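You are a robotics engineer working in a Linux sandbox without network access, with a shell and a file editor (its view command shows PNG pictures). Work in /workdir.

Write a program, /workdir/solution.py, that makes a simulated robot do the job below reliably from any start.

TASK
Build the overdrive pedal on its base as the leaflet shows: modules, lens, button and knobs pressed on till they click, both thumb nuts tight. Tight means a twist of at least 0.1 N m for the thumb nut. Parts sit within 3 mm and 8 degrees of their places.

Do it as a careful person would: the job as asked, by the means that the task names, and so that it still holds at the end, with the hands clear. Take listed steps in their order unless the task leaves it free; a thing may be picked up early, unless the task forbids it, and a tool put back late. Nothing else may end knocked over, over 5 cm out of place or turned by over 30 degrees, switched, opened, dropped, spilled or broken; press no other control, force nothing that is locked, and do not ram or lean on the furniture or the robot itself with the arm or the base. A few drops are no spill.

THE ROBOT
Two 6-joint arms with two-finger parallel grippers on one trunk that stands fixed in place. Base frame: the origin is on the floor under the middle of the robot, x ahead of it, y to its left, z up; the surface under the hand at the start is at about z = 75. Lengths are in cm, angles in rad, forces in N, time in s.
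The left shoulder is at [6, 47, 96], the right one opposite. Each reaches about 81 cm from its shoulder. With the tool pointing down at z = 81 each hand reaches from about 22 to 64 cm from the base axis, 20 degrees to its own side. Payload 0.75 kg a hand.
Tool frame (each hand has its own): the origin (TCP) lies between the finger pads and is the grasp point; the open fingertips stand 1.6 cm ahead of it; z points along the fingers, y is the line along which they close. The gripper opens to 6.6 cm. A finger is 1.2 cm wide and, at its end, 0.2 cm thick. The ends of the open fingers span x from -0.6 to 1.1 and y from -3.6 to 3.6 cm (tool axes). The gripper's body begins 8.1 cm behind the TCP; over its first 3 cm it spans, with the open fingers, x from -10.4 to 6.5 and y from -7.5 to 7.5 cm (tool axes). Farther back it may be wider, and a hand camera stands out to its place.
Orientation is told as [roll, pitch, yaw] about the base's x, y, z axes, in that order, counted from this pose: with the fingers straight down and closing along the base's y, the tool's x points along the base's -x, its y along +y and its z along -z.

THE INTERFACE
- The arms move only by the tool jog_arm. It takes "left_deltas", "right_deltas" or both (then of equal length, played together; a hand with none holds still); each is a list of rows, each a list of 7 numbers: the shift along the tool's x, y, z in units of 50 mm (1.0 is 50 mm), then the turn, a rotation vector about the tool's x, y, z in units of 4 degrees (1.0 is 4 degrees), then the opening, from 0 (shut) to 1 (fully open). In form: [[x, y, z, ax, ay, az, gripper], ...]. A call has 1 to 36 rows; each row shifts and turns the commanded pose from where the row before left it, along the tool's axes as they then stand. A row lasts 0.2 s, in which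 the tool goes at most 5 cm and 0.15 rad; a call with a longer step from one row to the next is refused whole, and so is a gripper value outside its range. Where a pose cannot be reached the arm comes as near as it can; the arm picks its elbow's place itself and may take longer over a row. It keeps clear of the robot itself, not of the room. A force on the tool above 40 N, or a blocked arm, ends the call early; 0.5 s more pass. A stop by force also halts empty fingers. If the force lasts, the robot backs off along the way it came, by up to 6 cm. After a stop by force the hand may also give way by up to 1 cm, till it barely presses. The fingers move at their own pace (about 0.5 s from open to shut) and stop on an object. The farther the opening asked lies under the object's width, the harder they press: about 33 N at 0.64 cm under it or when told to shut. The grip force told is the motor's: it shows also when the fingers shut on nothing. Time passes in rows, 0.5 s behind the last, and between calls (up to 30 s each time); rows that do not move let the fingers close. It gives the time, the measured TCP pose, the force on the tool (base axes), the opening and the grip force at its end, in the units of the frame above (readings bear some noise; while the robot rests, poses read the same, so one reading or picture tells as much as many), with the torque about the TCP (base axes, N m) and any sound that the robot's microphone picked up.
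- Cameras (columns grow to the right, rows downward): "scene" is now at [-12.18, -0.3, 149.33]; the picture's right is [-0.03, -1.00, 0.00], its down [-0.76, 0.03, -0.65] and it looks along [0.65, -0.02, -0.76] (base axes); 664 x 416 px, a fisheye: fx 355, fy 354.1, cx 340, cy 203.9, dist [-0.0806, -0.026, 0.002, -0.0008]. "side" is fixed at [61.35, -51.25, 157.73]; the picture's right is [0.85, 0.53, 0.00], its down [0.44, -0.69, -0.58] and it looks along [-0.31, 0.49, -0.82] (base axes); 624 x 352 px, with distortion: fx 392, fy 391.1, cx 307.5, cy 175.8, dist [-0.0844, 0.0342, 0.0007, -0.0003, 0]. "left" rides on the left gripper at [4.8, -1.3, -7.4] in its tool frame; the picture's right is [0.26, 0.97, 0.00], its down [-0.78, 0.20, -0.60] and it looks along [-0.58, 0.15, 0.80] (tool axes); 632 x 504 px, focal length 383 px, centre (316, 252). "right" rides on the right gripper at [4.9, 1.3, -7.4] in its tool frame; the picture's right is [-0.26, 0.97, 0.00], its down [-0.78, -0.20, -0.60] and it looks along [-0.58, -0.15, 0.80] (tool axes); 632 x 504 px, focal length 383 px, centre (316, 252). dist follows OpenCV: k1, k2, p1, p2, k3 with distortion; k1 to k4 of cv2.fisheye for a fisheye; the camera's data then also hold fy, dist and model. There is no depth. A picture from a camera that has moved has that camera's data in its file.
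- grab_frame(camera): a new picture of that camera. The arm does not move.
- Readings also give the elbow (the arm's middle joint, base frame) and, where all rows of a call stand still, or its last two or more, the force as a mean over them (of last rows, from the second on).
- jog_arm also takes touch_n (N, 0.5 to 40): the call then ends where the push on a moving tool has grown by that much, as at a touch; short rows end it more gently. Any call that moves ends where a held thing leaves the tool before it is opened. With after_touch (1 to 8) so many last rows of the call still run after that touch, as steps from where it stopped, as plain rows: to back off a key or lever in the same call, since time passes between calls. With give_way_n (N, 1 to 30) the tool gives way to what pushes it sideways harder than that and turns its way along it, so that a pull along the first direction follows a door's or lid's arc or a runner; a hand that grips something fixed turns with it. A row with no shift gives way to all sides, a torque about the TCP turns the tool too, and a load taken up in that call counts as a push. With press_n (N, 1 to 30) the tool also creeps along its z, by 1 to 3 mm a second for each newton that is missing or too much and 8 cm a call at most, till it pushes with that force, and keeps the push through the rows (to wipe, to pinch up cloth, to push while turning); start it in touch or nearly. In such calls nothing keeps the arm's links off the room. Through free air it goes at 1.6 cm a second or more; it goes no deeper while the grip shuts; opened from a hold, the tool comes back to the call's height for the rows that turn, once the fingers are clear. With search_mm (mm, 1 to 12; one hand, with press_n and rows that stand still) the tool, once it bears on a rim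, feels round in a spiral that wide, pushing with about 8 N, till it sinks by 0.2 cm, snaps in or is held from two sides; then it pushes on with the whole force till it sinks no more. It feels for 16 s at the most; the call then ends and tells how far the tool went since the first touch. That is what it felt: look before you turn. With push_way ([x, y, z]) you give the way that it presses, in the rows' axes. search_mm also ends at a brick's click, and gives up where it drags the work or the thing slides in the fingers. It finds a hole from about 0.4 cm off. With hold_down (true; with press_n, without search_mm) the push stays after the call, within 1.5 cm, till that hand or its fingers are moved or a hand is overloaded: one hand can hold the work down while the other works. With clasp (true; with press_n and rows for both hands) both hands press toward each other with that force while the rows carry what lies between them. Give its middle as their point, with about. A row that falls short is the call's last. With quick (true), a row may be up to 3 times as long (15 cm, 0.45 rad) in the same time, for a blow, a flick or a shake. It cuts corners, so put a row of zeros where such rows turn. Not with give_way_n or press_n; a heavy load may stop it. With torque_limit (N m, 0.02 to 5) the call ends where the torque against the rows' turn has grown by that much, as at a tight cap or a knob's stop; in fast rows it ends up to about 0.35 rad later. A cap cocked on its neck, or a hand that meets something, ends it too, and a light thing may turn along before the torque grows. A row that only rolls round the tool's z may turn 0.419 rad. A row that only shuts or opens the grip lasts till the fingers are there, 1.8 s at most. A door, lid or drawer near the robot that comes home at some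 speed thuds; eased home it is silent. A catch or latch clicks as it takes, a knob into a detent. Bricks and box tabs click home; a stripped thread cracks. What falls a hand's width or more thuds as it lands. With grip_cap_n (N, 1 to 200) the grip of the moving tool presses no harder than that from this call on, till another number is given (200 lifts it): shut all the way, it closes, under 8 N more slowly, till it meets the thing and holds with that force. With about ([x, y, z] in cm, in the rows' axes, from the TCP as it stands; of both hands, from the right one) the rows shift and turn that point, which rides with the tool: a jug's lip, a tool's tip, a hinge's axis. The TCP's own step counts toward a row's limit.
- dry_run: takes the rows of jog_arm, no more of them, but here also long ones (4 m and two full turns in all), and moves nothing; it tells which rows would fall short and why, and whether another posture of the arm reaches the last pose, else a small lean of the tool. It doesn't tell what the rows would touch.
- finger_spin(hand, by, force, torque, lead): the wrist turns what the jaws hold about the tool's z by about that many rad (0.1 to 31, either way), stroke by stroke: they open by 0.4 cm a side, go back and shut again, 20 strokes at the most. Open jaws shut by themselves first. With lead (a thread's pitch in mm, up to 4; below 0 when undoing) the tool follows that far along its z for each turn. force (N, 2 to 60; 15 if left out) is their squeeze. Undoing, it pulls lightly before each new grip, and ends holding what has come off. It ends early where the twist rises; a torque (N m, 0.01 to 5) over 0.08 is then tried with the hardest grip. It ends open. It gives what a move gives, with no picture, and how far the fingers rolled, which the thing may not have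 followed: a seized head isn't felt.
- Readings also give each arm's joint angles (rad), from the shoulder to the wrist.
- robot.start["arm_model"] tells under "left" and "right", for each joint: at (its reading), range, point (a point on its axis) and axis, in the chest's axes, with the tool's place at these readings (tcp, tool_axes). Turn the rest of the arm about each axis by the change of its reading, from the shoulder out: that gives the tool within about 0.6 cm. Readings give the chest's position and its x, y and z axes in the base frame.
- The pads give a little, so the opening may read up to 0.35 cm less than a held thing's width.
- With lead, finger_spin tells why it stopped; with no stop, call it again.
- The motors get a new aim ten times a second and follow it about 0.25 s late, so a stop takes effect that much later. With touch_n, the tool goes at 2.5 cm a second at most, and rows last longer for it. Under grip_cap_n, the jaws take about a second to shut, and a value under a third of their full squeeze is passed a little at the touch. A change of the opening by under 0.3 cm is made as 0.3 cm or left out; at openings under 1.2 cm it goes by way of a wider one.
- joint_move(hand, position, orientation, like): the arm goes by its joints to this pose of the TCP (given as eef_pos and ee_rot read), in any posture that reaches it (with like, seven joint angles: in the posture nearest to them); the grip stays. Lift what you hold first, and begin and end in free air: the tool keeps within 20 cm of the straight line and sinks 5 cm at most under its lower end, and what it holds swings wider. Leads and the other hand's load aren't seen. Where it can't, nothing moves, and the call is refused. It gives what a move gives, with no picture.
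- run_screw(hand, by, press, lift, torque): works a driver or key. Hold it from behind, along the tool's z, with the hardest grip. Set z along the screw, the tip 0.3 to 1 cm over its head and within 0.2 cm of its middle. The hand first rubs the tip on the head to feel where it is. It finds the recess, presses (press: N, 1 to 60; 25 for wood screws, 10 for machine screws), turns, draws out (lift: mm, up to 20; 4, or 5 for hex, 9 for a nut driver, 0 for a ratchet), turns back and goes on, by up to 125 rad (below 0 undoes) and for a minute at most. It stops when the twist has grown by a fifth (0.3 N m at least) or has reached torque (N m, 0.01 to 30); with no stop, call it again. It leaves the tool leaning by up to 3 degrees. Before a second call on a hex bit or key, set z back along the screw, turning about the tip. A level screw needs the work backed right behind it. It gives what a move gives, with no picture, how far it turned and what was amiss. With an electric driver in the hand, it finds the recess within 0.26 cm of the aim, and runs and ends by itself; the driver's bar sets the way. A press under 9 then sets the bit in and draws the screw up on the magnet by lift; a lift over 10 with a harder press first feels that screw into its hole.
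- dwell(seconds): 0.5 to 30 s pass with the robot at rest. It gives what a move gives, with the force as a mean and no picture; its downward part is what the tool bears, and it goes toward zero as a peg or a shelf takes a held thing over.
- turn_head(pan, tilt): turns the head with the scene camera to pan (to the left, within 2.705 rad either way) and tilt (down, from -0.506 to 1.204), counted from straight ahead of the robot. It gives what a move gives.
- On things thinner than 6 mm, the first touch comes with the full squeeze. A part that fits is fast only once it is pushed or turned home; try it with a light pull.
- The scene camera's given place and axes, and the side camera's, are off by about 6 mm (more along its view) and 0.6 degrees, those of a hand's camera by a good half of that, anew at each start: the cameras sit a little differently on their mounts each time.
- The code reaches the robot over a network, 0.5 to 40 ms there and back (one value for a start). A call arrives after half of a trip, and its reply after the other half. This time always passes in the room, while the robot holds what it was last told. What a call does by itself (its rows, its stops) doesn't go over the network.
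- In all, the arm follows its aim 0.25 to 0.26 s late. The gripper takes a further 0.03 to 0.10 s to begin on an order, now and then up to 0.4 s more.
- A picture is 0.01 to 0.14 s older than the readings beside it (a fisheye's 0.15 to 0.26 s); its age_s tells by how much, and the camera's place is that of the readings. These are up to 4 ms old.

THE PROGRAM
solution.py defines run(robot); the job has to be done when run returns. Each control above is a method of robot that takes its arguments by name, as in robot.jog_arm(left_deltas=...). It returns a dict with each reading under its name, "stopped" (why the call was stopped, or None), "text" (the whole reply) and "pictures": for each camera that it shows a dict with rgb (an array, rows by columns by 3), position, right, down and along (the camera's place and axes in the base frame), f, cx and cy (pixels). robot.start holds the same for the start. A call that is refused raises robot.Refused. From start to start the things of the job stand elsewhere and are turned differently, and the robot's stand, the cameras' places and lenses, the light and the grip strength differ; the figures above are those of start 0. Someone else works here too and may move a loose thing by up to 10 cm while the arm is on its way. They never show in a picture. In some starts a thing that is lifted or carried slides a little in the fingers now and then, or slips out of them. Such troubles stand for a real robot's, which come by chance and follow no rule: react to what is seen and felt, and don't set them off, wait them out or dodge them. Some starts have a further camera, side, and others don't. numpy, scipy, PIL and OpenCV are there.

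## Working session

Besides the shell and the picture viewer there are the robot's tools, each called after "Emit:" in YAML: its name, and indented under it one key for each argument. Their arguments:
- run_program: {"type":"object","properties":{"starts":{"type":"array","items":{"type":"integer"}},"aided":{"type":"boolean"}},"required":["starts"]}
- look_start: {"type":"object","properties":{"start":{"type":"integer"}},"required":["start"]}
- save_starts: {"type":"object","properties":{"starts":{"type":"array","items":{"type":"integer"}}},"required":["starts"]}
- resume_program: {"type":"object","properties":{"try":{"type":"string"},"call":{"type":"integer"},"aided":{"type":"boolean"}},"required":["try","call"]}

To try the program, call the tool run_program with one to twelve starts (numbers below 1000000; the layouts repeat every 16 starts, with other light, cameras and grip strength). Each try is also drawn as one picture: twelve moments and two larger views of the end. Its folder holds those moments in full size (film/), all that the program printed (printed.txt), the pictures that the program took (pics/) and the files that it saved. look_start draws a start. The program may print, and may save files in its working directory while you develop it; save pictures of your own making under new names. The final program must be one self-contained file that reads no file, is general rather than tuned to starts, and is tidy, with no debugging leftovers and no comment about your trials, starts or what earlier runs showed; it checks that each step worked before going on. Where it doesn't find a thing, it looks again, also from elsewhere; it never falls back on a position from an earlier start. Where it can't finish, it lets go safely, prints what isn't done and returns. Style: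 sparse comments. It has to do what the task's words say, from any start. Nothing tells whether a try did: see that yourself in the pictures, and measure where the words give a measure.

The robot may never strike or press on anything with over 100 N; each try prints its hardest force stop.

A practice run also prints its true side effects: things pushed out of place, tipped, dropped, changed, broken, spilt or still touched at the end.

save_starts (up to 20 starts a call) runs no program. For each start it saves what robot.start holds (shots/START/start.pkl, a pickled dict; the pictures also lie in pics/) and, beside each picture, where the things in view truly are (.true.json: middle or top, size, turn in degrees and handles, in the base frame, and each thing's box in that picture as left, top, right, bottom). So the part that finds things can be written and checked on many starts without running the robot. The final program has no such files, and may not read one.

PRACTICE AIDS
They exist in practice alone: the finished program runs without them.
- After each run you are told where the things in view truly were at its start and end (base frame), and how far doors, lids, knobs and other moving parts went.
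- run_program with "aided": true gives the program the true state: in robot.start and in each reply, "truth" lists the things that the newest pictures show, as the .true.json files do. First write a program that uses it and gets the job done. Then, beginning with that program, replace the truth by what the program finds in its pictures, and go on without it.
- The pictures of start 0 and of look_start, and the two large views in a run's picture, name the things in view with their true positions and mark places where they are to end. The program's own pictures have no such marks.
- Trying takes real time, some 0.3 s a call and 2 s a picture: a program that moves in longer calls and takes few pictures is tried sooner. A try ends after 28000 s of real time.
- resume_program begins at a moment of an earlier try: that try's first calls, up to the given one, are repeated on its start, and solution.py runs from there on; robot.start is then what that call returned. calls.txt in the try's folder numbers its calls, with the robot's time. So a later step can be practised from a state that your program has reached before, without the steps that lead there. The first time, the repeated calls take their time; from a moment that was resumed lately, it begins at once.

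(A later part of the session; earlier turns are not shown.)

Emit:
run_program:
  starts: [125,126,127,128,129,130,131,132,133,134,135,136]
  aided: true

```text
start 125: the program ran to its end; ended at 2116 s after 1159 calls; force stops 0; side effects: none; picture: runs/048_start125/film.png
truly, at the start (base frame, cm): block battery middle [39.3, -17.5, 76.7], turned -77.0 degrees; long spacer middle [34.1, 14.5, 76.8], turned 149.0 degrees; long spacer middle [46.8, 34.1, 76.8], turned -89.0 degrees; pedal circuit board middle [52.0, 10.0, 78.8], turned -90.0 degrees; short spacer middle [33.8, 25.5, 76.7], turned -98.0 degrees; short spacer middle [50.2, 25.4, 76.7], turned 109.0 degrees; pedal cover middle [44.0, 42.6, 78.2], turned 160.0 degrees; tone module middle [52.4, -12.4, 76.5], turned 144.0 degrees; tone module middle [50.0, -20.1, 76.5], turned 177.0 degrees; tone module middle [53.4, -7.6, 76.5], turned -100.0 degrees; thumb nut middle [44.0, -20.9, 76.5], turned -132.0 degrees; thumb nut middle [44.0, -9.2, 76.5], turned -82.0 degrees; lamp lens middle [53.8, -21.0, 76.4], turned -90.0 degrees; foot button middle [47.7, -26.7, 76.5], turned -77.0 degrees; pedal knob middle [45.8, -5.4, 76.8], turned 6.0 degrees; pedal knob middle [47.7, -11.4, 76.8], turned -90.0 degrees
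truly, at the end (base frame, cm): block battery middle [42.8, 9.9, 77.2], turned -90.0 degrees; long spacer middle [42.8, 19.4, 77.3], turned 163.0 degrees; long spacer middle [42.8, 0.4, 77.3], turned -109.0 degrees; pedal circuit board middle [42.7, 10.0, 80.2], turned -90.0 degrees; short spacer middle [42.7, 0.4, 79.2], turned -133.0 degrees; short spacer middle [42.7, 19.4, 79.2], turned 73.0 degrees; pedal cover middle [42.8, 9.9, 78.7], turned -90.0 degrees; tone module middle [42.7, 14.7, 79.2], turned 90.0 degrees; tone module middle [42.7, 11.3, 79.2], turned 90.0 degrees; tone module middle [42.7, 6.8, 79.2], turned 90.0 degrees; thumb nut middle [42.8, 0.4, 81.0], turned -138.0 degrees; thumb nut middle [42.8, 19.4, 81.0], turned -116.0 degrees; lamp lens middle [42.7, 6.5, 80.9], turned -30.0 degrees; foot button middle [42.7, 3.6, 81.9], turned -47.0 degrees; pedal knob middle [42.7, 16.4, 81.4], turned 23.0 degrees; pedal knob middle [42.7, 13.0, 81.4], turned -91.0 degrees
Trying again, as the red module did not click.
Trying again, as the yellow module did not click.
Trying again, as the blue module did not click.
The pedal is built.
3747 s; cpu 196 MB 275

start 126: the program ran to its end; ended at 1779 s after 1058 calls; force stops 0; side effects: none; picture: runs/048_start126/film.png
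truly, at the start (base frame, cm): block battery middle [35.5, -15.9, 76.7], turned 49.0 degrees; long spacer middle [31.9, 15.6, 75.6], turned 70.0 degrees; long spacer middle [41.2, 17.4, 76.8], turned -123.0 degrees; pedal circuit board middle [52.0, 0.0, 78.8], turned -90.0 degrees; short spacer middle [35.1, 21.5, 76.7], turned 142.0 degrees; short spacer middle [49.6, 18.7, 76.7], turned -45.0 degrees; pedal cover middle [45.7, 33.0, 78.2], turned 159.0 degrees; tone module middle [42.9, -21.2, 76.5], turned -19.0 degrees; tone module middle [43.1, -25.7, 76.5], turned 102.0 degrees; tone module middle [47.0, -32.3, 76.5], turned -163.0 degrees; thumb nut middle [42.4, -16.0, 76.5], turned -90.0 degrees; thumb nut middle [48.9, -14.1, 76.5], turned 44.0 degrees; lamp lens middle [50.1, -30.4, 76.4], turned 22.0 degrees; foot button middle [52.8, -37.8, 76.5], turned 48.0 degrees; pedal knob middle [53.0, -25.8, 76.8], turned 48.0 degrees; pedal knob middle [49.8, -21.7, 76.8], turned -178.0 degrees
truly, at the end (base frame, cm): block battery middle [42.7, -0.1, 77.2], turned -90.0 degrees; long spacer middle [42.8, -9.6, 77.3], turned -10.0 degrees; long spacer middle [42.8, 9.4, 77.3], turned -167.0 degrees; pedal circuit board middle [42.7, -0.1, 80.2], turned -90.0 degrees; short spacer middle [42.7, 9.4, 79.2], turned -66.0 degrees; pedal cover middle [42.7, 0.0, 78.7], turned -90.0 degrees; tone module middle [42.7, 4.6, 79.2], turned 90.0 degrees; tone module middle [42.7, 1.2, 79.2], turned 90.0 degrees; tone module middle [42.7, -3.3, 79.2], turned -90.0 degrees; thumb nut middle [42.7, -9.6, 81.0], turned -112.0 degrees; thumb nut middle [42.7, 9.4, 81.0], turned 21.0 degrees; lamp lens middle [42.7, -3.4, 80.9], turned 97.0 degrees; foot button middle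 [42.7, -6.5, 81.9], turned 80.0 degrees; pedal knob middle [42.7, 2.9, 81.4], turned 78.0 degrees; pedal knob middle [42.7, 6.3, 81.4], turned -164.0 degrees; pedal knob middle [42.7, -0.5, 81.4], turned 86.0 degrees
Trying again, as the yellow module did not click.
Trying again, as the blue module did not click.
The pedal is built.
3023 s; cpu 188 MB 270

start 127: the program ran to its end; ended at 1521 s after 920 calls; force stops 0; side effects: none; picture: runs/048_start127/film.png
truly, at the start (base frame, cm): block battery middle [41.0, -20.7, 76.7], turned 46.0 degrees; long spacer middle [29.1, 35.1, 75.9], turned 39.0 degrees; long spacer middle [49.9, 29.2, 76.8], turned 144.0 degrees; pedal circuit board middle [52.0, 15.0, 78.8], turned -90.0 degrees; short spacer middle [37.2, 17.9, 76.7], turned 105.0 degrees; short spacer middle [41.9, 38.2, 76.7], turned 134.0 degrees; pedal cover middle [50.9, 44.7, 78.2], turned -81.0 degrees; tone module middle [52.6, -7.8, 76.5], turned -62.0 degrees; tone module middle [53.8, -11.0, 76.6], turned -96.0 degrees; tone module middle [53.8, -1.0, 76.6], turned -87.0 degrees; thumb nut middle [46.4, -6.2, 76.5], turned 55.0 degrees; thumb nut middle [47.1, -2.5, 76.5], turned -119.0 degrees; lamp lens middle [50.9, -14.1, 76.4], turned 79.0 degrees; foot button middle [47.9, -20.9, 76.5], turned 163.0 degrees; pedal knob middle [43.0, -0.2, 76.8], turned 179.0 degrees; pedal knob middle [42.5, -10.7, 76.8], turned 90.0 degrees
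truly, at the end (base frame, cm): block battery middle [42.6, 15.1, 77.2], turned -90.0 degrees; long spacer middle [42.6, 5.6, 77.3], turned 20.0 degrees; long spacer middle [42.7, 24.6, 77.3], turned 127.0 degrees; pedal circuit board middle [42.6, 15.1, 80.2], turned -90.0 degrees; short spacer middle [42.7, 24.6, 79.3], turned 71.0 degrees; short spacer middle [42.7, 5.6, 79.3], turned 91.0 degrees; pedal cover middle [42.6, 15.0, 78.7], turned -90.0 degrees; tone module middle [42.7, 19.8, 79.2], turned -90.0 degrees; tone module middle [42.6, 16.4, 79.2], turned -90.0 degrees; tone module middle [42.6, 11.9, 79.2], turned -90.0 degrees; thumb nut middle [42.6, 5.6, 81.0], turned -62.0 degrees; thumb nut middle [42.7, 24.6, 81.0], turned -85.0 degrees; lamp lens middle [42.6, 11.6, 81.0], turned 81.0 degrees; foot button middle [42.6, 8.7, 81.9], turned 162.0 degrees; pedal knob middle [42.7, 21.5, 81.4], turned -164.0 degrees; pedal knob middle [42.6, 18.1, 81.4], turned 89.0 degrees
The pedal is built.
2621 s; cpu 160 MB 280

start 128: the program ran to its end; ended at 1652 s after 1009 calls; force stops 0; side effects: none; picture: runs/048_start128/film.png
truly, at the start (base frame, cm): block battery middle [35.0, -25.1, 76.7], turned -85.0 degrees; long spacer middle [34.1, 17.0, 76.8], turned 104.0 degrees; long spacer middle [40.4, 36.5, 76.8], turned 125.0 degrees; pedal circuit board middle [52.0, 5.0, 78.8], turned -90.0 degrees; short spacer middle [37.0, 15.4, 76.7], turned -59.0 degrees; short spacer middle [46.1, 34.3, 76.7], turned -54.0 degrees; pedal cover middle [51.8, 30.5, 78.2], turned -90.0 degrees; tone module middle [53.4, -18.2, 76.5], turned 93.0 degrees; tone module middle [53.8, -21.0, 76.6], turned -96.0 degrees; tone module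 middle [44.3, -25.2, 76.5], turned 1.0 degrees; thumb nut middle [44.2, -15.0, 76.5], turned -47.0 degrees; thumb nut middle [53.7, -14.7, 76.5], turned 18.0 degrees; lamp lens middle [42.5, -19.2, 76.4], turned -23.0 degrees; foot button middle [44.3, -31.6, 76.5], turned 173.0 degrees; pedal knob middle [49.5, -10.4, 76.8], turned 159.0 degrees; pedal knob middle [48.5, -15.8, 76.8], turned 88.0 degrees
truly, at the end (base frame, cm): block battery middle [42.7, 5.0, 77.2], turned -90.0 degrees; long spacer middle [42.8, 14.5, 77.3], turned 101.0 degrees; pedal circuit board middle [42.7, 5.0, 80.2], turned -90.0 degrees; short spacer middle [42.7, 14.5, 79.2], turned -92.0 degrees; short spacer middle [42.7, -4.5, 79.2], turned -105.0 degrees; pedal cover middle [42.7, 5.0, 78.7], turned -90.0 degrees; tone module middle [42.7, 9.7, 79.2], turned -90.0 degrees; tone module middle [42.7, 6.3, 79.2], turned -90.0 degrees; tone module middle [42.7, 1.8, 79.2], turned -90.0 degrees; thumb nut middle [42.7, 14.5, 81.0], turned -69.0 degrees; thumb nut middle [42.7, -4.5, 81.0], turned 31.0 degrees; lamp lens middle [42.7, 1.6, 80.9], turned 25.0 degrees; foot button middle [42.7, -1.4, 81.9], turned -172.0 degrees; pedal knob middle [42.7, 11.4, 81.4], turned 160.0 degrees; pedal knob middle [42.7, 8.0, 81.4], turned 105.0 degrees; pedal knob middle [42.7, 4.6, 81.4], turned 163.0 degrees
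Trying again, as the red module did not click.
The pedal is built.
2886 s; cpu 172 MB 269

start 129: the program ran to its end; ended at 1709 s after 1010 calls; force stops 0; side effects: none; picture: runs/048_start129/film.png
truly, at the start (base frame, cm): block battery middle [34.5, -15.7, 76.7], turned -109.0 degrees; long spacer middle [36.1, 5.0, 76.8], turned 135.0 degrees; long spacer middle [45.6, 24.1, 76.8], turned 106.0 degrees; pedal circuit board middle [52.0, 0.0, 78.8], turned -90.0 degrees; short spacer middle [32.0, 15.6, 75.8], turned 136.0 degrees; short spacer middle [46.5, 14.1, 76.7], turned -64.0 degrees; pedal cover middle [51.8, 25.5, 78.2], turned -90.0 degrees; tone module middle [53.0, -12.6, 76.5], turned 72.0 degrees; tone module middle [51.1, -21.0, 76.5], turned 54.0 degrees; tone module middle [45.0, -30.2, 76.5], turned 65.0 degrees; thumb nut middle [48.8, -12.7, 76.5], turned 79.0 degrees; thumb nut middle [42.7, -26.0, 76.5], turned 17.0 degrees; lamp lens middle [53.8, -31.0, 76.4], turned -90.0 degrees; foot button middle [44.1, -35.2, 76.5], turned -169.0 degrees; pedal knob middle [52.9, -25.6, 76.8], turned 111.0 degrees; pedal knob middle [53.8, -17.4, 76.8], turned -93.0 degrees
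truly, at the end (base frame, cm): block battery middle [42.7, 0.0, 77.2], turned -90.0 degrees; long spacer middle [42.8, 9.4, 77.3], turned 139.0 degrees; long spacer middle [42.7, -9.6, 77.3], turned 10.0 degrees; pedal circuit board middle [42.7, 0.0, 80.2], turned -90.0 degrees; short spacer middle [42.7, -9.6, 79.2], turned 64.0 degrees; short spacer middle [42.7, 9.4, 79.2], turned -133.0 degrees; pedal cover middle [42.7, 0.0, 78.7], turned -90.0 degrees; tone module middle [42.7, 4.7, 79.2], turned 90.0 degrees; tone module middle [42.7, 1.3, 79.2], turned 90.0 degrees; tone module middle [42.7, -3.2, 79.2], turned -90.0 degrees; thumb nut middle [42.7, 9.5, 81.0], turned 62.0 degrees; thumb nut middle [42.7, -9.5, 81.0], turned 14.0 degrees; lamp lens middle [42.7, -3.4, 80.9], turned -16.0 degrees; foot button middle [42.7, -6.4, 81.9], turned -139.0 degrees; pedal knob middle [42.7, -0.4, 81.4], turned 141.0 degrees; pedal knob middle [42.7, 6.4, 81.4], turned -34.0 degrees
Trying again, as the long spacer went missing.
Trying again, as the blue module did not click.
The pedal is built.
3058 s; cpu 173 MB 270

start 130: the program ran to its end; ended at 1717 s after 1029 calls; force stops 0; side effects: none; picture: runs/048_start130/film.png
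truly, at the start (base frame, cm): block battery middle [42.6, -28.4, 76.7], turned -29.0 degrees; long spacer middle [33.9, 18.5, 75.9], turned 102.0 degrees; long spacer middle [56.0, 20.2, 76.8], turned 2.0 degrees; pedal circuit board middle [57.0, 0.0, 78.8], turned -90.0 degrees; short spacer middle [41.4, 16.1, 76.7], turned -50.0 degrees; short spacer middle [52.6, 20.7, 76.7], turned -135.0 degrees; pedal cover middle [47.4, 32.6, 78.2], turned 23.0 degrees; tone module middle [53.4, -19.4, 76.5], turned -99.0 degrees; tone module middle [57.3, -16.4, 76.5], turned -157.0 degrees; tone module middle [47.9, -29.6, 76.5], turned -26.0 degrees; thumb nut middle [47.4, -16.0, 76.5], turned -90.0 degrees; thumb nut middle [51.9, -23.1, 76.5], turned -42.0 degrees; lamp lens middle [57.0, -22.6, 76.4], turned 149.0 degrees; foot button middle [48.8, -36.4, 76.5], turned 146.0 degrees; pedal knob middle [52.8, -13.7, 76.8], turned -5.0 degrees; pedal knob middle [58.1, -25.8, 76.8], turned -179.0 degrees
truly, at the end (base frame, cm): block battery middle [47.5, 0.0, 77.2], turned -90.0 degrees; long spacer middle [47.6, -9.6, 77.3], turned 130.0 degrees; long spacer middle [47.6, 9.4, 77.3], turned -48.0 degrees; pedal circuit board middle [47.6, -0.1, 80.2], turned -90.0 degrees; short spacer middle [47.6, 9.4, 79.2], turned -71.0 degrees; short spacer middle [47.6, -9.6, 79.2], turned -157.0 degrees; pedal cover middle [47.6, 0.0, 78.7], turned -90.0 degrees; tone module middle [47.6, 4.6, 79.2], turned 90.0 degrees; tone module middle [47.6, 1.2, 79.2], turned -90.0 degrees; tone module middle [47.6, -3.3, 79.2], turned -89.0 degrees; thumb nut middle [47.6, 9.4, 81.0], turned -53.0 degrees; thumb nut middle [47.6, -9.6, 81.0], turned -47.0 degrees; lamp lens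 middle [47.6, -3.4, 80.9], turned -171.0 degrees; foot button middle [47.6, -6.5, 81.9], turned 176.0 degrees; pedal knob middle [47.6, 6.3, 81.4], turned 10.0 degrees; pedal knob middle [47.6, -0.5, 81.4], turned -149.0 degrees
Trying again, as the battery went missing.
Trying again, as the red module did not click.
Trying again, as the yellow module did not click.
The pedal is built.
2977 s; cpu 185 MB 276

start 131: the program ran to its end; ended at 1623 s after 973 calls; force stops 0; side effects: none; picture: runs/048_start131/film.png
truly, at the start (base frame, cm): block battery middle [39.9, -28.9, 76.7], turned 50.0 degrees; long spacer middle [36.1, 26.8, 76.8], turned 136.0 degrees; long spacer middle [50.8, 18.3, 76.8], turned -155.0 degrees; pedal circuit board middle [52.0, 0.0, 78.8], turned -90.0 degrees; short spacer middle [31.4, 8.8, 75.8], turned -115.0 degrees; short spacer middle [53.4, 33.4, 76.7], turned -9.0 degrees; pedal cover middle [46.3, 33.8, 78.2], turned -86.0 degrees; tone module middle [53.2, -12.8, 76.5], turned -155.0 degrees; tone module middle [53.8, -26.0, 76.6], turned -96.0 degrees; tone module middle [53.8, -16.0, 76.6], turned -87.0 degrees; thumb nut middle [43.1, -17.2, 76.5], turned -170.0 degrees; thumb nut middle [42.4, -21.0, 76.5], turned -90.0 degrees; lamp lens middle [53.8, -31.0, 76.4], turned -90.0 degrees; foot button middle [50.3, -38.4, 76.5], turned 47.0 degrees; pedal knob middle [47.7, -16.0, 76.8], turned -90.0 degrees; pedal knob middle [47.7, -21.4, 76.8], turned -90.0 degrees
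truly, at the end (base frame, cm): block battery middle [42.7, 0.1, 77.2], turned -90.0 degrees; long spacer middle [42.8, 9.6, 77.3], turned -169.0 degrees; pedal circuit board middle [42.8, 0.1, 80.2], turned -90.0 degrees; short spacer middle [42.8, 9.6, 79.2], turned -157.0 degrees; short spacer middle [42.7, -9.4, 79.2], turned -72.0 degrees; pedal cover middle [42.8, 0.1, 78.7], turned -90.0 degrees; tone module middle [42.8, 4.8, 79.2], turned -90.0 degrees; tone module middle [42.8, 1.4, 79.2], turned -91.0 degrees; tone module middle [42.8, -3.1, 79.2], turned -90.0 degrees; thumb nut middle [42.8, 9.6, 81.0], turned 30.0 degrees; thumb nut middle [42.8, -9.4, 81.0], turned -98.0 degrees; lamp lens middle [42.7, -3.3, 80.9], turned -14.0 degrees; foot button middle [42.8, -6.3, 81.9], turned 82.0 degrees; pedal knob middle [42.8, 6.5, 81.4], turned -74.0 degrees; pedal knob middle [42.8, 3.1, 81.4], turned -76.0 degrees; pedal knob middle [42.8, -0.3, 81.4], turned 24.0 degrees
truly, parts that move: adding machine zero key slides from 0 (shut) to 3 (open) mm: -0 at the start, -0 to -0 on the way, -0 at the end; label printer print key slides from 0 (shut) to 3 (open) mm: -0 at the start, -0 to -0 on the way, -0 at the end; adding machine total key slides from 0 (shut) to 3 (open) mm: -0 at the start, -0 to -0 on the way, -0 at the end
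Trying again, as the nut did not go in.
The pedal is built.
3031 s; cpu 169 MB 276

start 132: the program ran to its end; ended at 1994 s after 1114 calls; force stops 0; side effects: none; picture: runs/048_start132/film.png
truly, at the start (base frame, cm): block battery middle [40.8, -12.0, 76.7], turned -11.0 degrees; long spacer middle [37.3, 27.6, 75.9], turned 138.0 degrees; long spacer middle [59.2, 19.3, 76.8], turned 2.0 degrees; pedal circuit board middle [57.0, 5.0, 78.8], turned -90.0 degrees; short spacer middle [41.8, 24.8, 76.7], turned 12.0 degrees; short spacer middle [53.7, 20.0, 76.7], turned 57.0 degrees; pedal cover middle [58.9, 34.1, 78.2], turned 14.0 degrees; tone module middle [57.2, -24.1, 76.5], turned -145.0 degrees; tone module middle [57.6, -15.1, 76.5], turned 36.0 degrees; tone module middle [56.4, -9.3, 76.5], turned -8.0 degrees; thumb nut middle [47.4, -11.0, 76.5], turned -90.0 degrees; thumb nut middle [47.4, -16.0, 76.5], turned -90.0 degrees; lamp lens middle [48.1, -27.0, 76.4], turned 137.0 degrees; foot button middle [48.9, -32.6, 76.5], turned 159.0 degrees; pedal knob middle [52.7, -11.0, 76.8], turned -90.0 degrees; pedal knob middle [52.7, -16.4, 76.8], turned -90.0 degrees
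truly, at the end (base frame, cm): block battery middle [47.7, 5.0, 77.2], turned -90.0 degrees; long spacer middle [47.7, -4.5, 77.3], turned 93.0 degrees; long spacer middle [47.8, 14.5, 77.3], turned -30.0 degrees; pedal circuit board middle [47.7, 5.0, 80.2], turned -90.0 degrees; short spacer middle [47.7, -4.5, 79.2], turned -3.0 degrees; short spacer middle [47.8, 14.5, 79.2], turned 11.0 degrees; pedal cover middle [47.7, 5.1, 78.7], turned -90.0 degrees; tone module middle [47.7, 9.7, 79.2], turned -89.0 degrees; tone module middle [47.7, 6.3, 79.2], turned -90.0 degrees; tone module middle [47.7, 1.8, 79.2], turned -90.0 degrees; thumb nut middle [47.7, 14.5, 81.0], turned -80.0 degrees; thumb nut middle [47.7, -4.5, 81.0], turned -110.0 degrees; foot button middle [47.7, -1.4, 81.9], turned 177.0 degrees; pedal knob middle [47.8, 11.4, 81.4], turned -60.0 degrees; pedal knob middle [47.7, 8.0, 81.4], turned -76.0 degrees; pedal knob middle [47.7, 4.6, 81.4], turned -61.0 degrees
Trying again, as the yellow module did not click.
The pedal is built.
3837 s; cpu 186 MB 270

start 133: the program ran to its end; ended at 1787 s after 1054 calls; force stops 0; side effects: none; picture: runs/048_start133/film.png
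truly, at the start (base frame, cm): block battery middle [35.2, -13.8, 76.7], turned -59.0 degrees; long spacer middle [37.6, 9.1, 76.8], turned 128.0 degrees; long spacer middle [50.9, 12.8, 76.8], turned 28.0 degrees; pedal circuit board middle [52.0, 0.0, 78.8], turned -90.0 degrees; short spacer middle [32.3, 9.5, 75.8], turned 94.0 degrees; short spacer middle [57.5, 13.9, 75.6], turned 84.0 degrees; pedal cover middle [40.9, 31.7, 78.2], turned -21.0 degrees; tone module middle [52.9, -21.6, 76.5], turned 136.0 degrees; tone module middle [53.8, -26.0, 76.6], turned -96.0 degrees; tone module middle [49.3, -17.2, 76.5], turned 93.0 degrees; thumb nut middle [42.4, -16.0, 76.5], turned -90.0 degrees; thumb nut middle [45.7, -14.0, 76.5], turned -119.0 degrees; lamp lens middle [49.4, -24.5, 76.4], turned 92.0 degrees; foot button middle [44.9, -38.2, 76.5], turned -38.0 degrees; pedal knob middle [44.1, -30.9, 76.8], turned 80.0 degrees; pedal knob middle [47.7, -21.4, 76.8], turned -90.0 degrees
truly, at the end (base frame, cm): block battery middle [42.7, 0.0, 77.2], turned -90.0 degrees; long spacer middle [42.7, 9.5, 77.3], turned 85.0 degrees; long spacer middle [42.7, -9.4, 77.3], turned -16.0 degrees; pedal circuit board middle [42.7, 0.0, 80.2], turned -90.0 degrees; short spacer middle [42.8, 9.5, 79.2], turned 53.0 degrees; short spacer middle [42.7, -9.5, 79.2], turned 27.0 degrees; pedal cover middle [42.7, 0.0, 78.7], turned -90.0 degrees; tone module middle [42.8, 4.7, 79.2], turned 90.0 degrees; tone module middle [42.7, 1.3, 79.2], turned -90.0 degrees; tone module middle [42.7, -3.2, 79.2], turned -90.0 degrees; thumb nut middle [42.7, -9.5, 81.0], turned -123.0 degrees; thumb nut middle [42.7, 9.5, 81.0], turned -142.0 degrees; lamp lens middle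 [42.7, -3.4, 80.9], turned 166.0 degrees; foot button middle [42.7, -6.4, 81.9], turned -6.0 degrees; pedal knob middle [42.7, 3.0, 81.4], turned 108.0 degrees; pedal knob middle [42.8, 6.4, 81.4], turned -60.0 degrees
Trying again, as the red module went missing.
Trying again, as the red module did not click.
The pedal is built.
2948 s; cpu 210 MB 280

start 134: the program ran to its end; ended at 2091 s after 1218 calls; force stops 0; side effects: none; picture: runs/048_start134/film.png
truly, at the start (base frame, cm): block battery middle [42.3, -11.9, 76.7], turned 95.0 degrees; long spacer middle [38.4, 20.8, 76.8], turned 51.0 degrees; long spacer middle [38.3, -0.3, 76.8], turned 36.0 degrees; pedal circuit board middle [57.0, 10.0, 78.8], turned -90.0 degrees; short spacer middle [36.5, 8.6, 75.6], turned 94.0 degrees; short spacer middle [49.9, 37.3, 76.7], turned -149.0 degrees; pedal cover middle [59.4, 41.9, 78.2], turned 93.0 degrees; tone module middle [48.2, -15.8, 76.5], turned -143.0 degrees; tone module middle [51.7, -17.4, 76.5], turned -61.0 degrees; tone module middle [58.1, -4.4, 76.5], turned 95.0 degrees; thumb nut middle [54.8, -4.1, 76.5], turned 93.0 degrees; thumb nut middle [47.6, -5.3, 76.5], turned 58.0 degrees; lamp lens middle [52.8, -7.8, 76.4], turned -98.0 degrees; foot button middle [56.4, -31.0, 76.5], turned 121.0 degrees; pedal knob middle [53.7, -11.9, 76.8], turned 10.0 degrees; pedal knob middle [47.7, -22.0, 76.8], turned 178.0 degrees
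truly, at the end (base frame, cm): block battery middle [47.7, 9.9, 77.2], turned -90.0 degrees; long spacer middle [47.7, 19.4, 77.3], turned 67.0 degrees; long spacer middle [47.7, 0.4, 77.3], turned 53.0 degrees; pedal circuit board middle [47.7, 10.0, 80.2], turned -90.0 degrees; short spacer middle [47.7, 19.5, 79.2], turned -100.0 degrees; pedal cover middle [47.7, 10.0, 78.7], turned -90.0 degrees; tone module middle [47.7, 14.7, 79.2], turned 90.0 degrees; tone module middle [47.7, 11.3, 79.2], turned -90.0 degrees; tone module middle [47.7, 6.8, 79.2], turned -91.0 degrees; thumb nut middle [47.7, 19.4, 81.0], turned 83.0 degrees; thumb nut middle [47.7, 0.4, 81.0], turned 40.0 degrees; lamp lens middle [47.7, 6.6, 80.9], turned -84.0 degrees; foot button middle [47.7, 3.6, 81.9], turned 153.0 degrees; pedal knob middle [47.7, 13.0, 81.4], turned 26.0 degrees; pedal knob middle [47.7, 9.6, 81.4], turned -123.0 degrees; pedal knob middle [47.7, 16.4, 81.4], turned -13.0 degrees
Trying again, as the yellow module did not click.
Trying again, as the blue module did not click.
The pedal is built.
3550 s; cpu 198 MB 268

start 135: the program ran to its end; ended at 1739 s after 1046 calls; force stops 0; side effects: none; picture: runs/048_start135/film.png
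truly, at the start (base frame, cm): block battery middle [37.8, -16.1, 76.7], turned 0.0 degrees; long spacer middle [34.6, 36.6, 76.8], turned 103.0 degrees; long spacer middle [46.0, 38.8, 76.8], turned -111.0 degrees; pedal circuit board middle [52.0, 15.0, 78.8], turned -90.0 degrees; short spacer middle [36.1, 28.7, 76.7], turned 149.0 degrees; short spacer middle [43.2, 31.8, 76.7], turned 41.0 degrees; pedal cover middle [44.3, 46.9, 78.2], turned 164.0 degrees; tone module middle [53.8, -6.0, 76.6], turned -82.0 degrees; tone module middle [42.6, -12.6, 76.5], turned -68.0 degrees; tone module middle [47.4, -8.4, 76.5], turned 114.0 degrees; thumb nut middle [42.6, -3.2, 76.5], turned 24.0 degrees; thumb nut middle [52.4, -8.8, 76.5], turned -90.0 degrees; lamp lens middle [42.9, 1.1, 76.4], turned 128.0 degrees; foot button middle [49.2, -21.0, 76.5], turned 20.0 degrees; pedal knob middle [51.3, -1.8, 76.8], turned -19.0 degrees; pedal knob middle [42.4, -7.7, 76.8], turned -50.0 degrees
truly, at the end (base frame, cm): block battery middle [42.6, 15.1, 77.2], turned -90.0 degrees; long spacer middle [42.6, 24.5, 77.3], turned 87.0 degrees; long spacer middle [42.6, 5.6, 77.3], turned -169.0 degrees; pedal circuit board middle [42.6, 15.1, 80.2], turned -90.0 degrees; short spacer middle [42.6, 5.6, 79.2], turned 126.0 degrees; pedal cover middle [42.5, 15.2, 78.7], turned -90.0 degrees; tone module middle [42.6, 19.8, 79.2], turned -90.0 degrees; tone module middle [42.6, 16.4, 79.2], turned 90.0 degrees; tone module middle [42.6, 11.9, 79.2], turned -90.0 degrees; thumb nut middle [42.6, 24.6, 81.0], turned 31.0 degrees; thumb nut middle [42.6, 5.6, 81.0], turned -134.0 degrees; lamp lens middle [42.5, 11.8, 80.9], turned 154.0 degrees; foot button middle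 [42.6, 8.7, 81.9], turned 31.0 degrees; pedal knob middle [42.6, 21.5, 81.4], turned -22.0 degrees; pedal knob middle [42.6, 18.1, 81.4], turned -50.0 degrees; pedal knob middle [42.6, 14.7, 81.4], turned -46.0 degrees
Trying again, as the long spacer went missing.
Trying again, as the board went missing.
Trying again, as the blue module did not click.
Trying again, as the cover went missing.
The pedal is built.
2865 s; cpu 204 MB 299

start 136: the program ran to its end; ended at 1879 s after 1113 calls; force stops 0; side effects: none; picture: runs/048_start136/film.png
truly, at the start (base frame, cm): block battery middle [36.3, -21.5, 76.7], turned -62.0 degrees; long spacer middle [36.7, 13.3, 76.8], turned 103.0 degrees; pedal circuit board middle [52.0, 0.0, 78.8], turned -90.0 degrees; short spacer middle [35.0, 10.4, 76.7], turned 48.0 degrees; short spacer middle [47.8, 9.9, 76.7], turned 84.0 degrees; pedal cover middle [40.2, 29.4, 78.2], turned -64.0 degrees; tone module middle [46.6, -14.0, 76.5], turned -42.0 degrees; tone module middle [51.1, -29.0, 76.5], turned 7.0 degrees; tone module middle [53.4, -13.9, 76.5], turned -115.0 degrees; thumb nut middle [42.4, -16.0, 76.5], turned -90.0 degrees; thumb nut middle [43.7, -26.6, 76.5], turned 20.0 degrees; lamp lens middle [53.8, -31.0, 76.4], turned -90.0 degrees; foot button middle [42.7, -40.8, 76.5], turned -36.0 degrees; pedal knob middle [45.6, -32.4, 76.8], turned -87.0 degrees; pedal knob middle [47.7, -21.4, 76.8], turned -90.0 degrees; pedal knob middle [43.2, -22.8, 76.8], turned -171.0 degrees
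truly, at the end (base frame, cm): block battery middle [42.6, 0.0, 77.2], turned -90.0 degrees; long spacer middle [42.7, 9.5, 77.3], turned 102.0 degrees; pedal circuit board middle [42.7, 0.0, 80.2], turned -90.0 degrees; short spacer middle [42.8, 9.5, 79.2], turned 20.0 degrees; pedal cover middle [42.7, 0.0, 78.7], turned -90.0 degrees; tone module middle [42.7, 4.7, 79.2], turned 90.0 degrees; tone module middle [42.7, 1.3, 79.2], turned 90.0 degrees; tone module middle [42.7, -3.2, 79.2], turned 90.0 degrees; thumb nut middle [42.7, 9.5, 81.0], turned -130.0 degrees; thumb nut middle [42.7, -9.5, 81.0], turned 18.0 degrees; lamp lens middle [42.6, -3.4, 80.9], turned -17.0 degrees; foot button middle [42.7, -6.4, 81.9], turned 7.0 degrees; pedal knob middle [42.7, -0.4, 81.4], turned -59.0 degrees; pedal knob middle [42.7, 6.4, 81.4], turned -76.0 degrees; pedal knob middle [42.7, 3.0, 81.4], turned -146.0 degrees; letter middle [46.8, -55.0, 75.2], turned -178.0 degrees
truly, parts that move: adding machine zero key slides from 0 (shut) to 3 (open) mm: -0 at the start, -0 to -0 on the way, -0 at the end; adding machine one key slides from 0 (shut) to 3 (open) mm: -0 at the start, -0 to -0 on the way, -0 at the end; adding machine total key slides from 0 (shut) to 3 (open) mm: -0 at the start, -0 to -0 on the way, -0 at the end
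Trying again, as the red module did not click.
Trying again, as the yellow module did not click.
Trying again, as the blue module did not click.
The pedal is built.
3174 s; cpu 208 MB 275
```

```bash
cd /workdir; dev/S 048 | cut -c1-260; grep -n "TROUBLE\|RESYNC" runs/048_start*/log.txt | cut -c1-200 | grep -v "did not click"
```

```text
== 048_start125
0: p0; 1: lf p2 v0.9/[-0.07; 2: lf p1 v0.96/[; 3: rs lf p1 v0.79/[-0.42; 4: lf p1 v0.82/[-0.32; 5: rs lf ls rs lf p2 |the red module did not click ; 6: rs lf ls rs lf p2 |the yellow module did not click ; 7: rs rs lf ls rs lf p3 |the blue module did not click 
  END [3737  
== 048_start126
0: p0; 1: lf p1 v0.89/[; 2: ls ls rf p1 reg2 v0.93/[-0.; 3: rf p1 v0.84/[-0.23; 4: rf p1 v0.83/[-0.71; 5: rs lf p1; 6: rs lf ls ls lf p2 |the yellow module did not click ; 7: rs ls rf ls ls rf p2 |the blue module did not click ; 8: lf p2 ease4 v0.91/[-0.04; 9:
  END [3015  
== 048_start127
0: p0; 1: lf p5 v0.92/[-0.2; 2: lf p1 reg1 v0.96/[-0.08; 3: rs lf p1 v0.76/[-0.38; 4: lf p1 v0.87/[-0.4; 5: ls lf p1; 6: rs lf p1; 7: rs lf p1 reg1; 8: lf p2 ease3 v0.91/[-1.09; 9: lf p1 v0.91/[-0.77; 10: lf p1 v0.94/[; 11: lf p3 str10 v0.91/[-0.2; 12: rf p1 s
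  END [2615  
== 048_start128
0: p0; 1: lf p1 v0.89/[-0.49; 2: lf p2 ease5 v0.92/[-0.06; 3: rf p1 v0.76/[-0.29; 4: lf p1 v0.8/[-0.41; 5: rs ls lf ls ls lf p4 reg1 |the red module did not click ; 6: rs lf p1; 7: rs lf p2 reg1; 8: lf p1 v0.88/[-0.31; 9: lf p2 v0.83/[-0.18; 10: lf p1 v0.91/[;
  END [2880  
== 048_start129
0: p0; 1: lf p1 ease5 v0.9/[-0.38; 2: lf ls rs rf p1 v0.92/[ |the long spacer went missing ; 3: rf p1 v0.82/[-0.31; 4: rf p2 v0.87/[-0.59; 5: rs lf p1; 6: rs lf p1; 7: rs rf rs rs rf p3 |the blue module did not click ; 8: lf p2 ease3 v0.88/[-0.61; 9: lf p2 eas
  END [3051  
== 048_start130
0: p0; 1: lf p1 v0.95/[0.12; 2: lf p1 reg1 v0.95/[; 3: rf rf p1 v0.78/[-0.03 |the battery went missing ; 4: lf p1 reg1 v0.78/[-0.18; 5: rs lf rs rs lf p2 |the red module did not click ; 6: rs lf rs rs lf p2 |the yellow module did not click ; 7: rf p1 reg1; 8: 
  END [2969  
== 048_start131
0: p0; 1: lf p1 reg2 v0.89/[-0.34; 2: lf p3 v0.96/[; 3: rf p1 v0.8/[-0.65; 4: lf p2 ease4 v0.76/[-1.3; 5: rs ls lf p1 reg1; 6: rs lf p1 reg1; 7: rf p1; 8: lf p1 ease4 v0.85/[-0.74; 9: ls rf p2 reg3 v0.79/[-0.15; 10: lf p1 v0.85/[; 11: rf rf p15 reg1 ease8 str1
  END [3023  
== 048_start132
0: p0; 1: lf p1 v0.95/[-0.15; 2: lf p1 reg1 v1.01/[-0.73; 3: rf p1 v0.89/[-0.28; 4: lf p1 ease6 v0.83/[-0.16; 5: rs ls lf p1; 6: rs ls lf ls ls lf p2 |the yellow module did not click ; 7: rs rf p1; 8: lf p1 reg1 ease3 v0.91/[-0.13; 9: lf p7 ease23 v0.85/[-0.21
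  END [3830  
== 048_start133
0: p0; 1: lf p1 v0.9/[; 2: lf p2 ease7 v0.98/[-0.23; 3: rf p1 v0.82/[-0.33; 4: lf p2 ease5 v0.86/[-0.83; 5: rs rs ls lf ls ls lf p2 reg3 |the red module went missing  |the red module did not click ; 6: rs lf p1; 7: rs rf p1; 8: lf p1 ease2 v0.79/[-0.75; 9: ls 
  END [2940  
== 048_start134
0: p0; 1: lf p2 v0.94/[; 2: lf p1 ease6 v0.99/[-0.55; 3: rs lf p1 v0.81/[; 4: lf p1 v0.9/[-0.72; 5: rs ls lf p2; 6: rs lf ls ls lf p2 |the yellow module did not click ; 7: rs ls lf ls ls lf p2 |the blue module did not click ; 8: ls lf p2 v0.9/[-0.35; 9: lf p2 
  END [3540  
== 048_start135
0: p0; 1: lf p1 v0.91/[-0.07; 2: lf ls lf p1 v0.91/[-0.06 |the long spacer went missing ; 3: rs lf p1 v0.79/[-0.66; 4: lf lf p1 v0.88/[-0.64 |the board went missing ; 5: rs lf p1; 6: ls lf p1; 7: ls lf ls rs lf p2 reg2 |the blue module did not click ; 8: lf p1
  END [2860  
== 048_start136
0: p0; 1: lf p2 v0.87/[-0.22; 2: lf p2 ease7 v0.9/[-0.45; 3: rf p1 v0.77/[-0.52; 4: rf p1 ease6 v0.8/[-0.84; 5: rs lf rs rs lf p2 reg3 |the red module did not click ; 6: rs ls lf rs rs lf p2 reg4 |the yellow module did not click ; 7: rs rf rs rs rf p2 |the blu
  END [3166  
runs/048_start125/log.txt:545:[3287 c989 p308]   RESYNC left [  0.97  33.22 -29.34 -21.91  14.91   6.18] [ 0.27 -0.3   2.21  0.04  1.21 -0.05]
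runs/048_start126/log.txt:467:[2266 c777 p266]   RESYNC left [  0.73  32.06 -16.92 -13.07  15.03  -6.51] [ 0.27 -0.31  2.21 -0.    1.23 -0.01]
runs/048_start127/log.txt:414:[2130 c702 p237]   RESYNC left [ -2.76  36.81 -22.19 -14.34  -0.17  -6.75] [ 0.27 -0.31  2.21  0.01  1.22 -0.01]
runs/048_start128/log.txt:439:[2147 c731 p252]   RESYNC left [ -0.3   31.5  -20.61 -16.52  12.43  -7.2 ] [ 0.24 -0.31  2.21  0.08  1.2   0.04]
runs/048_start128/log.txt:556:[2730 c948 p310]   RESYNC right [ -1.41  13.6  -34.85  12.4   14.64  -3.48] [ 0.98  0.95  0.8   0.02  0.96 -0.05]
runs/048_start129/log.txt:105:[526 c144 p61] TROUBLE the long spacer went missing 
runs/048_start129/log.txt:443:[2343 c746 p256]   RESYNC left [ -2.21  32.9  -21.36 -11.84  10.95  -7.22] [ 0.26 -0.3   2.2   0.03  1.26  0.01]
runs/048_start130/log.txt:127:[575 c171 p73] TROUBLE the battery went missing 
runs/048_start130/log.txt:490:[2601 c861 p272]   RESYNC right [  1.8    7.2   -1.96 -31.18   6.83  30.68] [ 0.24  0.45  1.83  0.04  0.7  -0.11]
runs/048_start130/log.txt:515:[2685 c904 p286]   RESYNC right [ -6.22  11.98 -31.61   4.78  13.62   1.67] [ 0.81  0.95  0.78  0.03  1.27 -0.3 ]
runs/048_start131/log.txt:106:[473 c136 p59]   RESYNC left [ -3.8    3.52   1.53  37.91  -1.16 -39.71] [ 0.78  0.26  2.38 -1.31  0.35  2.02]
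runs/048_start131/log.txt:108:[478 c139 p60]   RESYNC left [  3.08   1.65   1.   -48.13   1.31  53.18] [ 0.77  0.33  2.38 -1.4   0.33  2.12]
runs/048_start131/log.txt:430:[1896 c611 p242] TROUBLE the nut did not go in 
runs/048_start131/log.txt:466:[2275 c704 p257]   RESYNC left [ -2.16  34.87 -22.97 -17.01   9.23 -12.71] [ 0.28 -0.3   2.21  0.04  1.2  -0.  ]
runs/048_start132/log.txt:523:[3306 c899 p274]   RESYNC right [  3.51  -5.07  22.07 -31.62 -12.43  27.38] [ 0.28  0.44  1.86  0.17  0.58 -0.35]
runs/048_start132/log.txt:547:[3418 c938 p289]   RESYNC right [ -1.24  11.06 -31.37   7.76  10.09  -4.74] [ 0.85  0.95  0.78 -0.05  1.21  0.06]
runs/048_start132/log.txt:584:[3577 c1006 p306]   RESYNC left [ -4.25 -24.89  40.56  17.29 -25.19  -9.2 ] [ 0.97  0.94  0.91 -0.1   1.18 -0.12]
runs/048_start133/log.txt:209:[914 c307 p126] TROUBLE the red module went missing 
runs/048_start134/log.txt:545:[3018 c984 p296]   RESYNC left [ -0.35  35.95 -25.49 -22.94  18.01   6.73] [ 0.25 -0.31  2.22  0.08  1.19 -0.01]
runs/048_start134/log.txt:551:[3039 c995 p299]   RESYNC left [  0.47 -35.    15.23   8.02  -7.79  -8.68] [ 0.36  0.77  1.03  0.67  1.38 -1.63]
runs/048_start134/log.txt:662:[3449 c1181 p356]   RESYNC right [ -0.96   6.08  -2.62  27.71   4.28 -31.26] [ 0.7   0.46  1.99 -1.22  0.42  1.86]
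runs/048_start135/log.txt:95:[499 c132 p58] TROUBLE the long spacer went missing 
runs/048_start135/log.txt:167:[748 c257 p102] TROUBLE the board went missing 
runs/048_start135/log.txt:238:[1015 c362 p137]   RESYNC left [ -3.3   -3.05   8.84  31.76 -13.72 -26.3 ] [ 0.99  0.99  1.01  0.39  0.42 -0.55]
runs/048_start135/log.txt:276:[1172 c430 p157]   RESYNC left [ -2.83  -1.     4.08  31.59   1.25 -46.41] [ 1.15  0.61  1.9  -1.06  1.01 -0.69]
runs/048_start135/log.txt:397:[1718 c629 p225] TROUBLE the cover went missing 
runs/048_start135/log.txt:498:[2471 c856 p273]   RESYNC left [ -0.67  37.72 -30.54 -17.6   21.1   -3.15] [ 0.29 -0.3   2.21 -0.02  1.21  0.  ]
```

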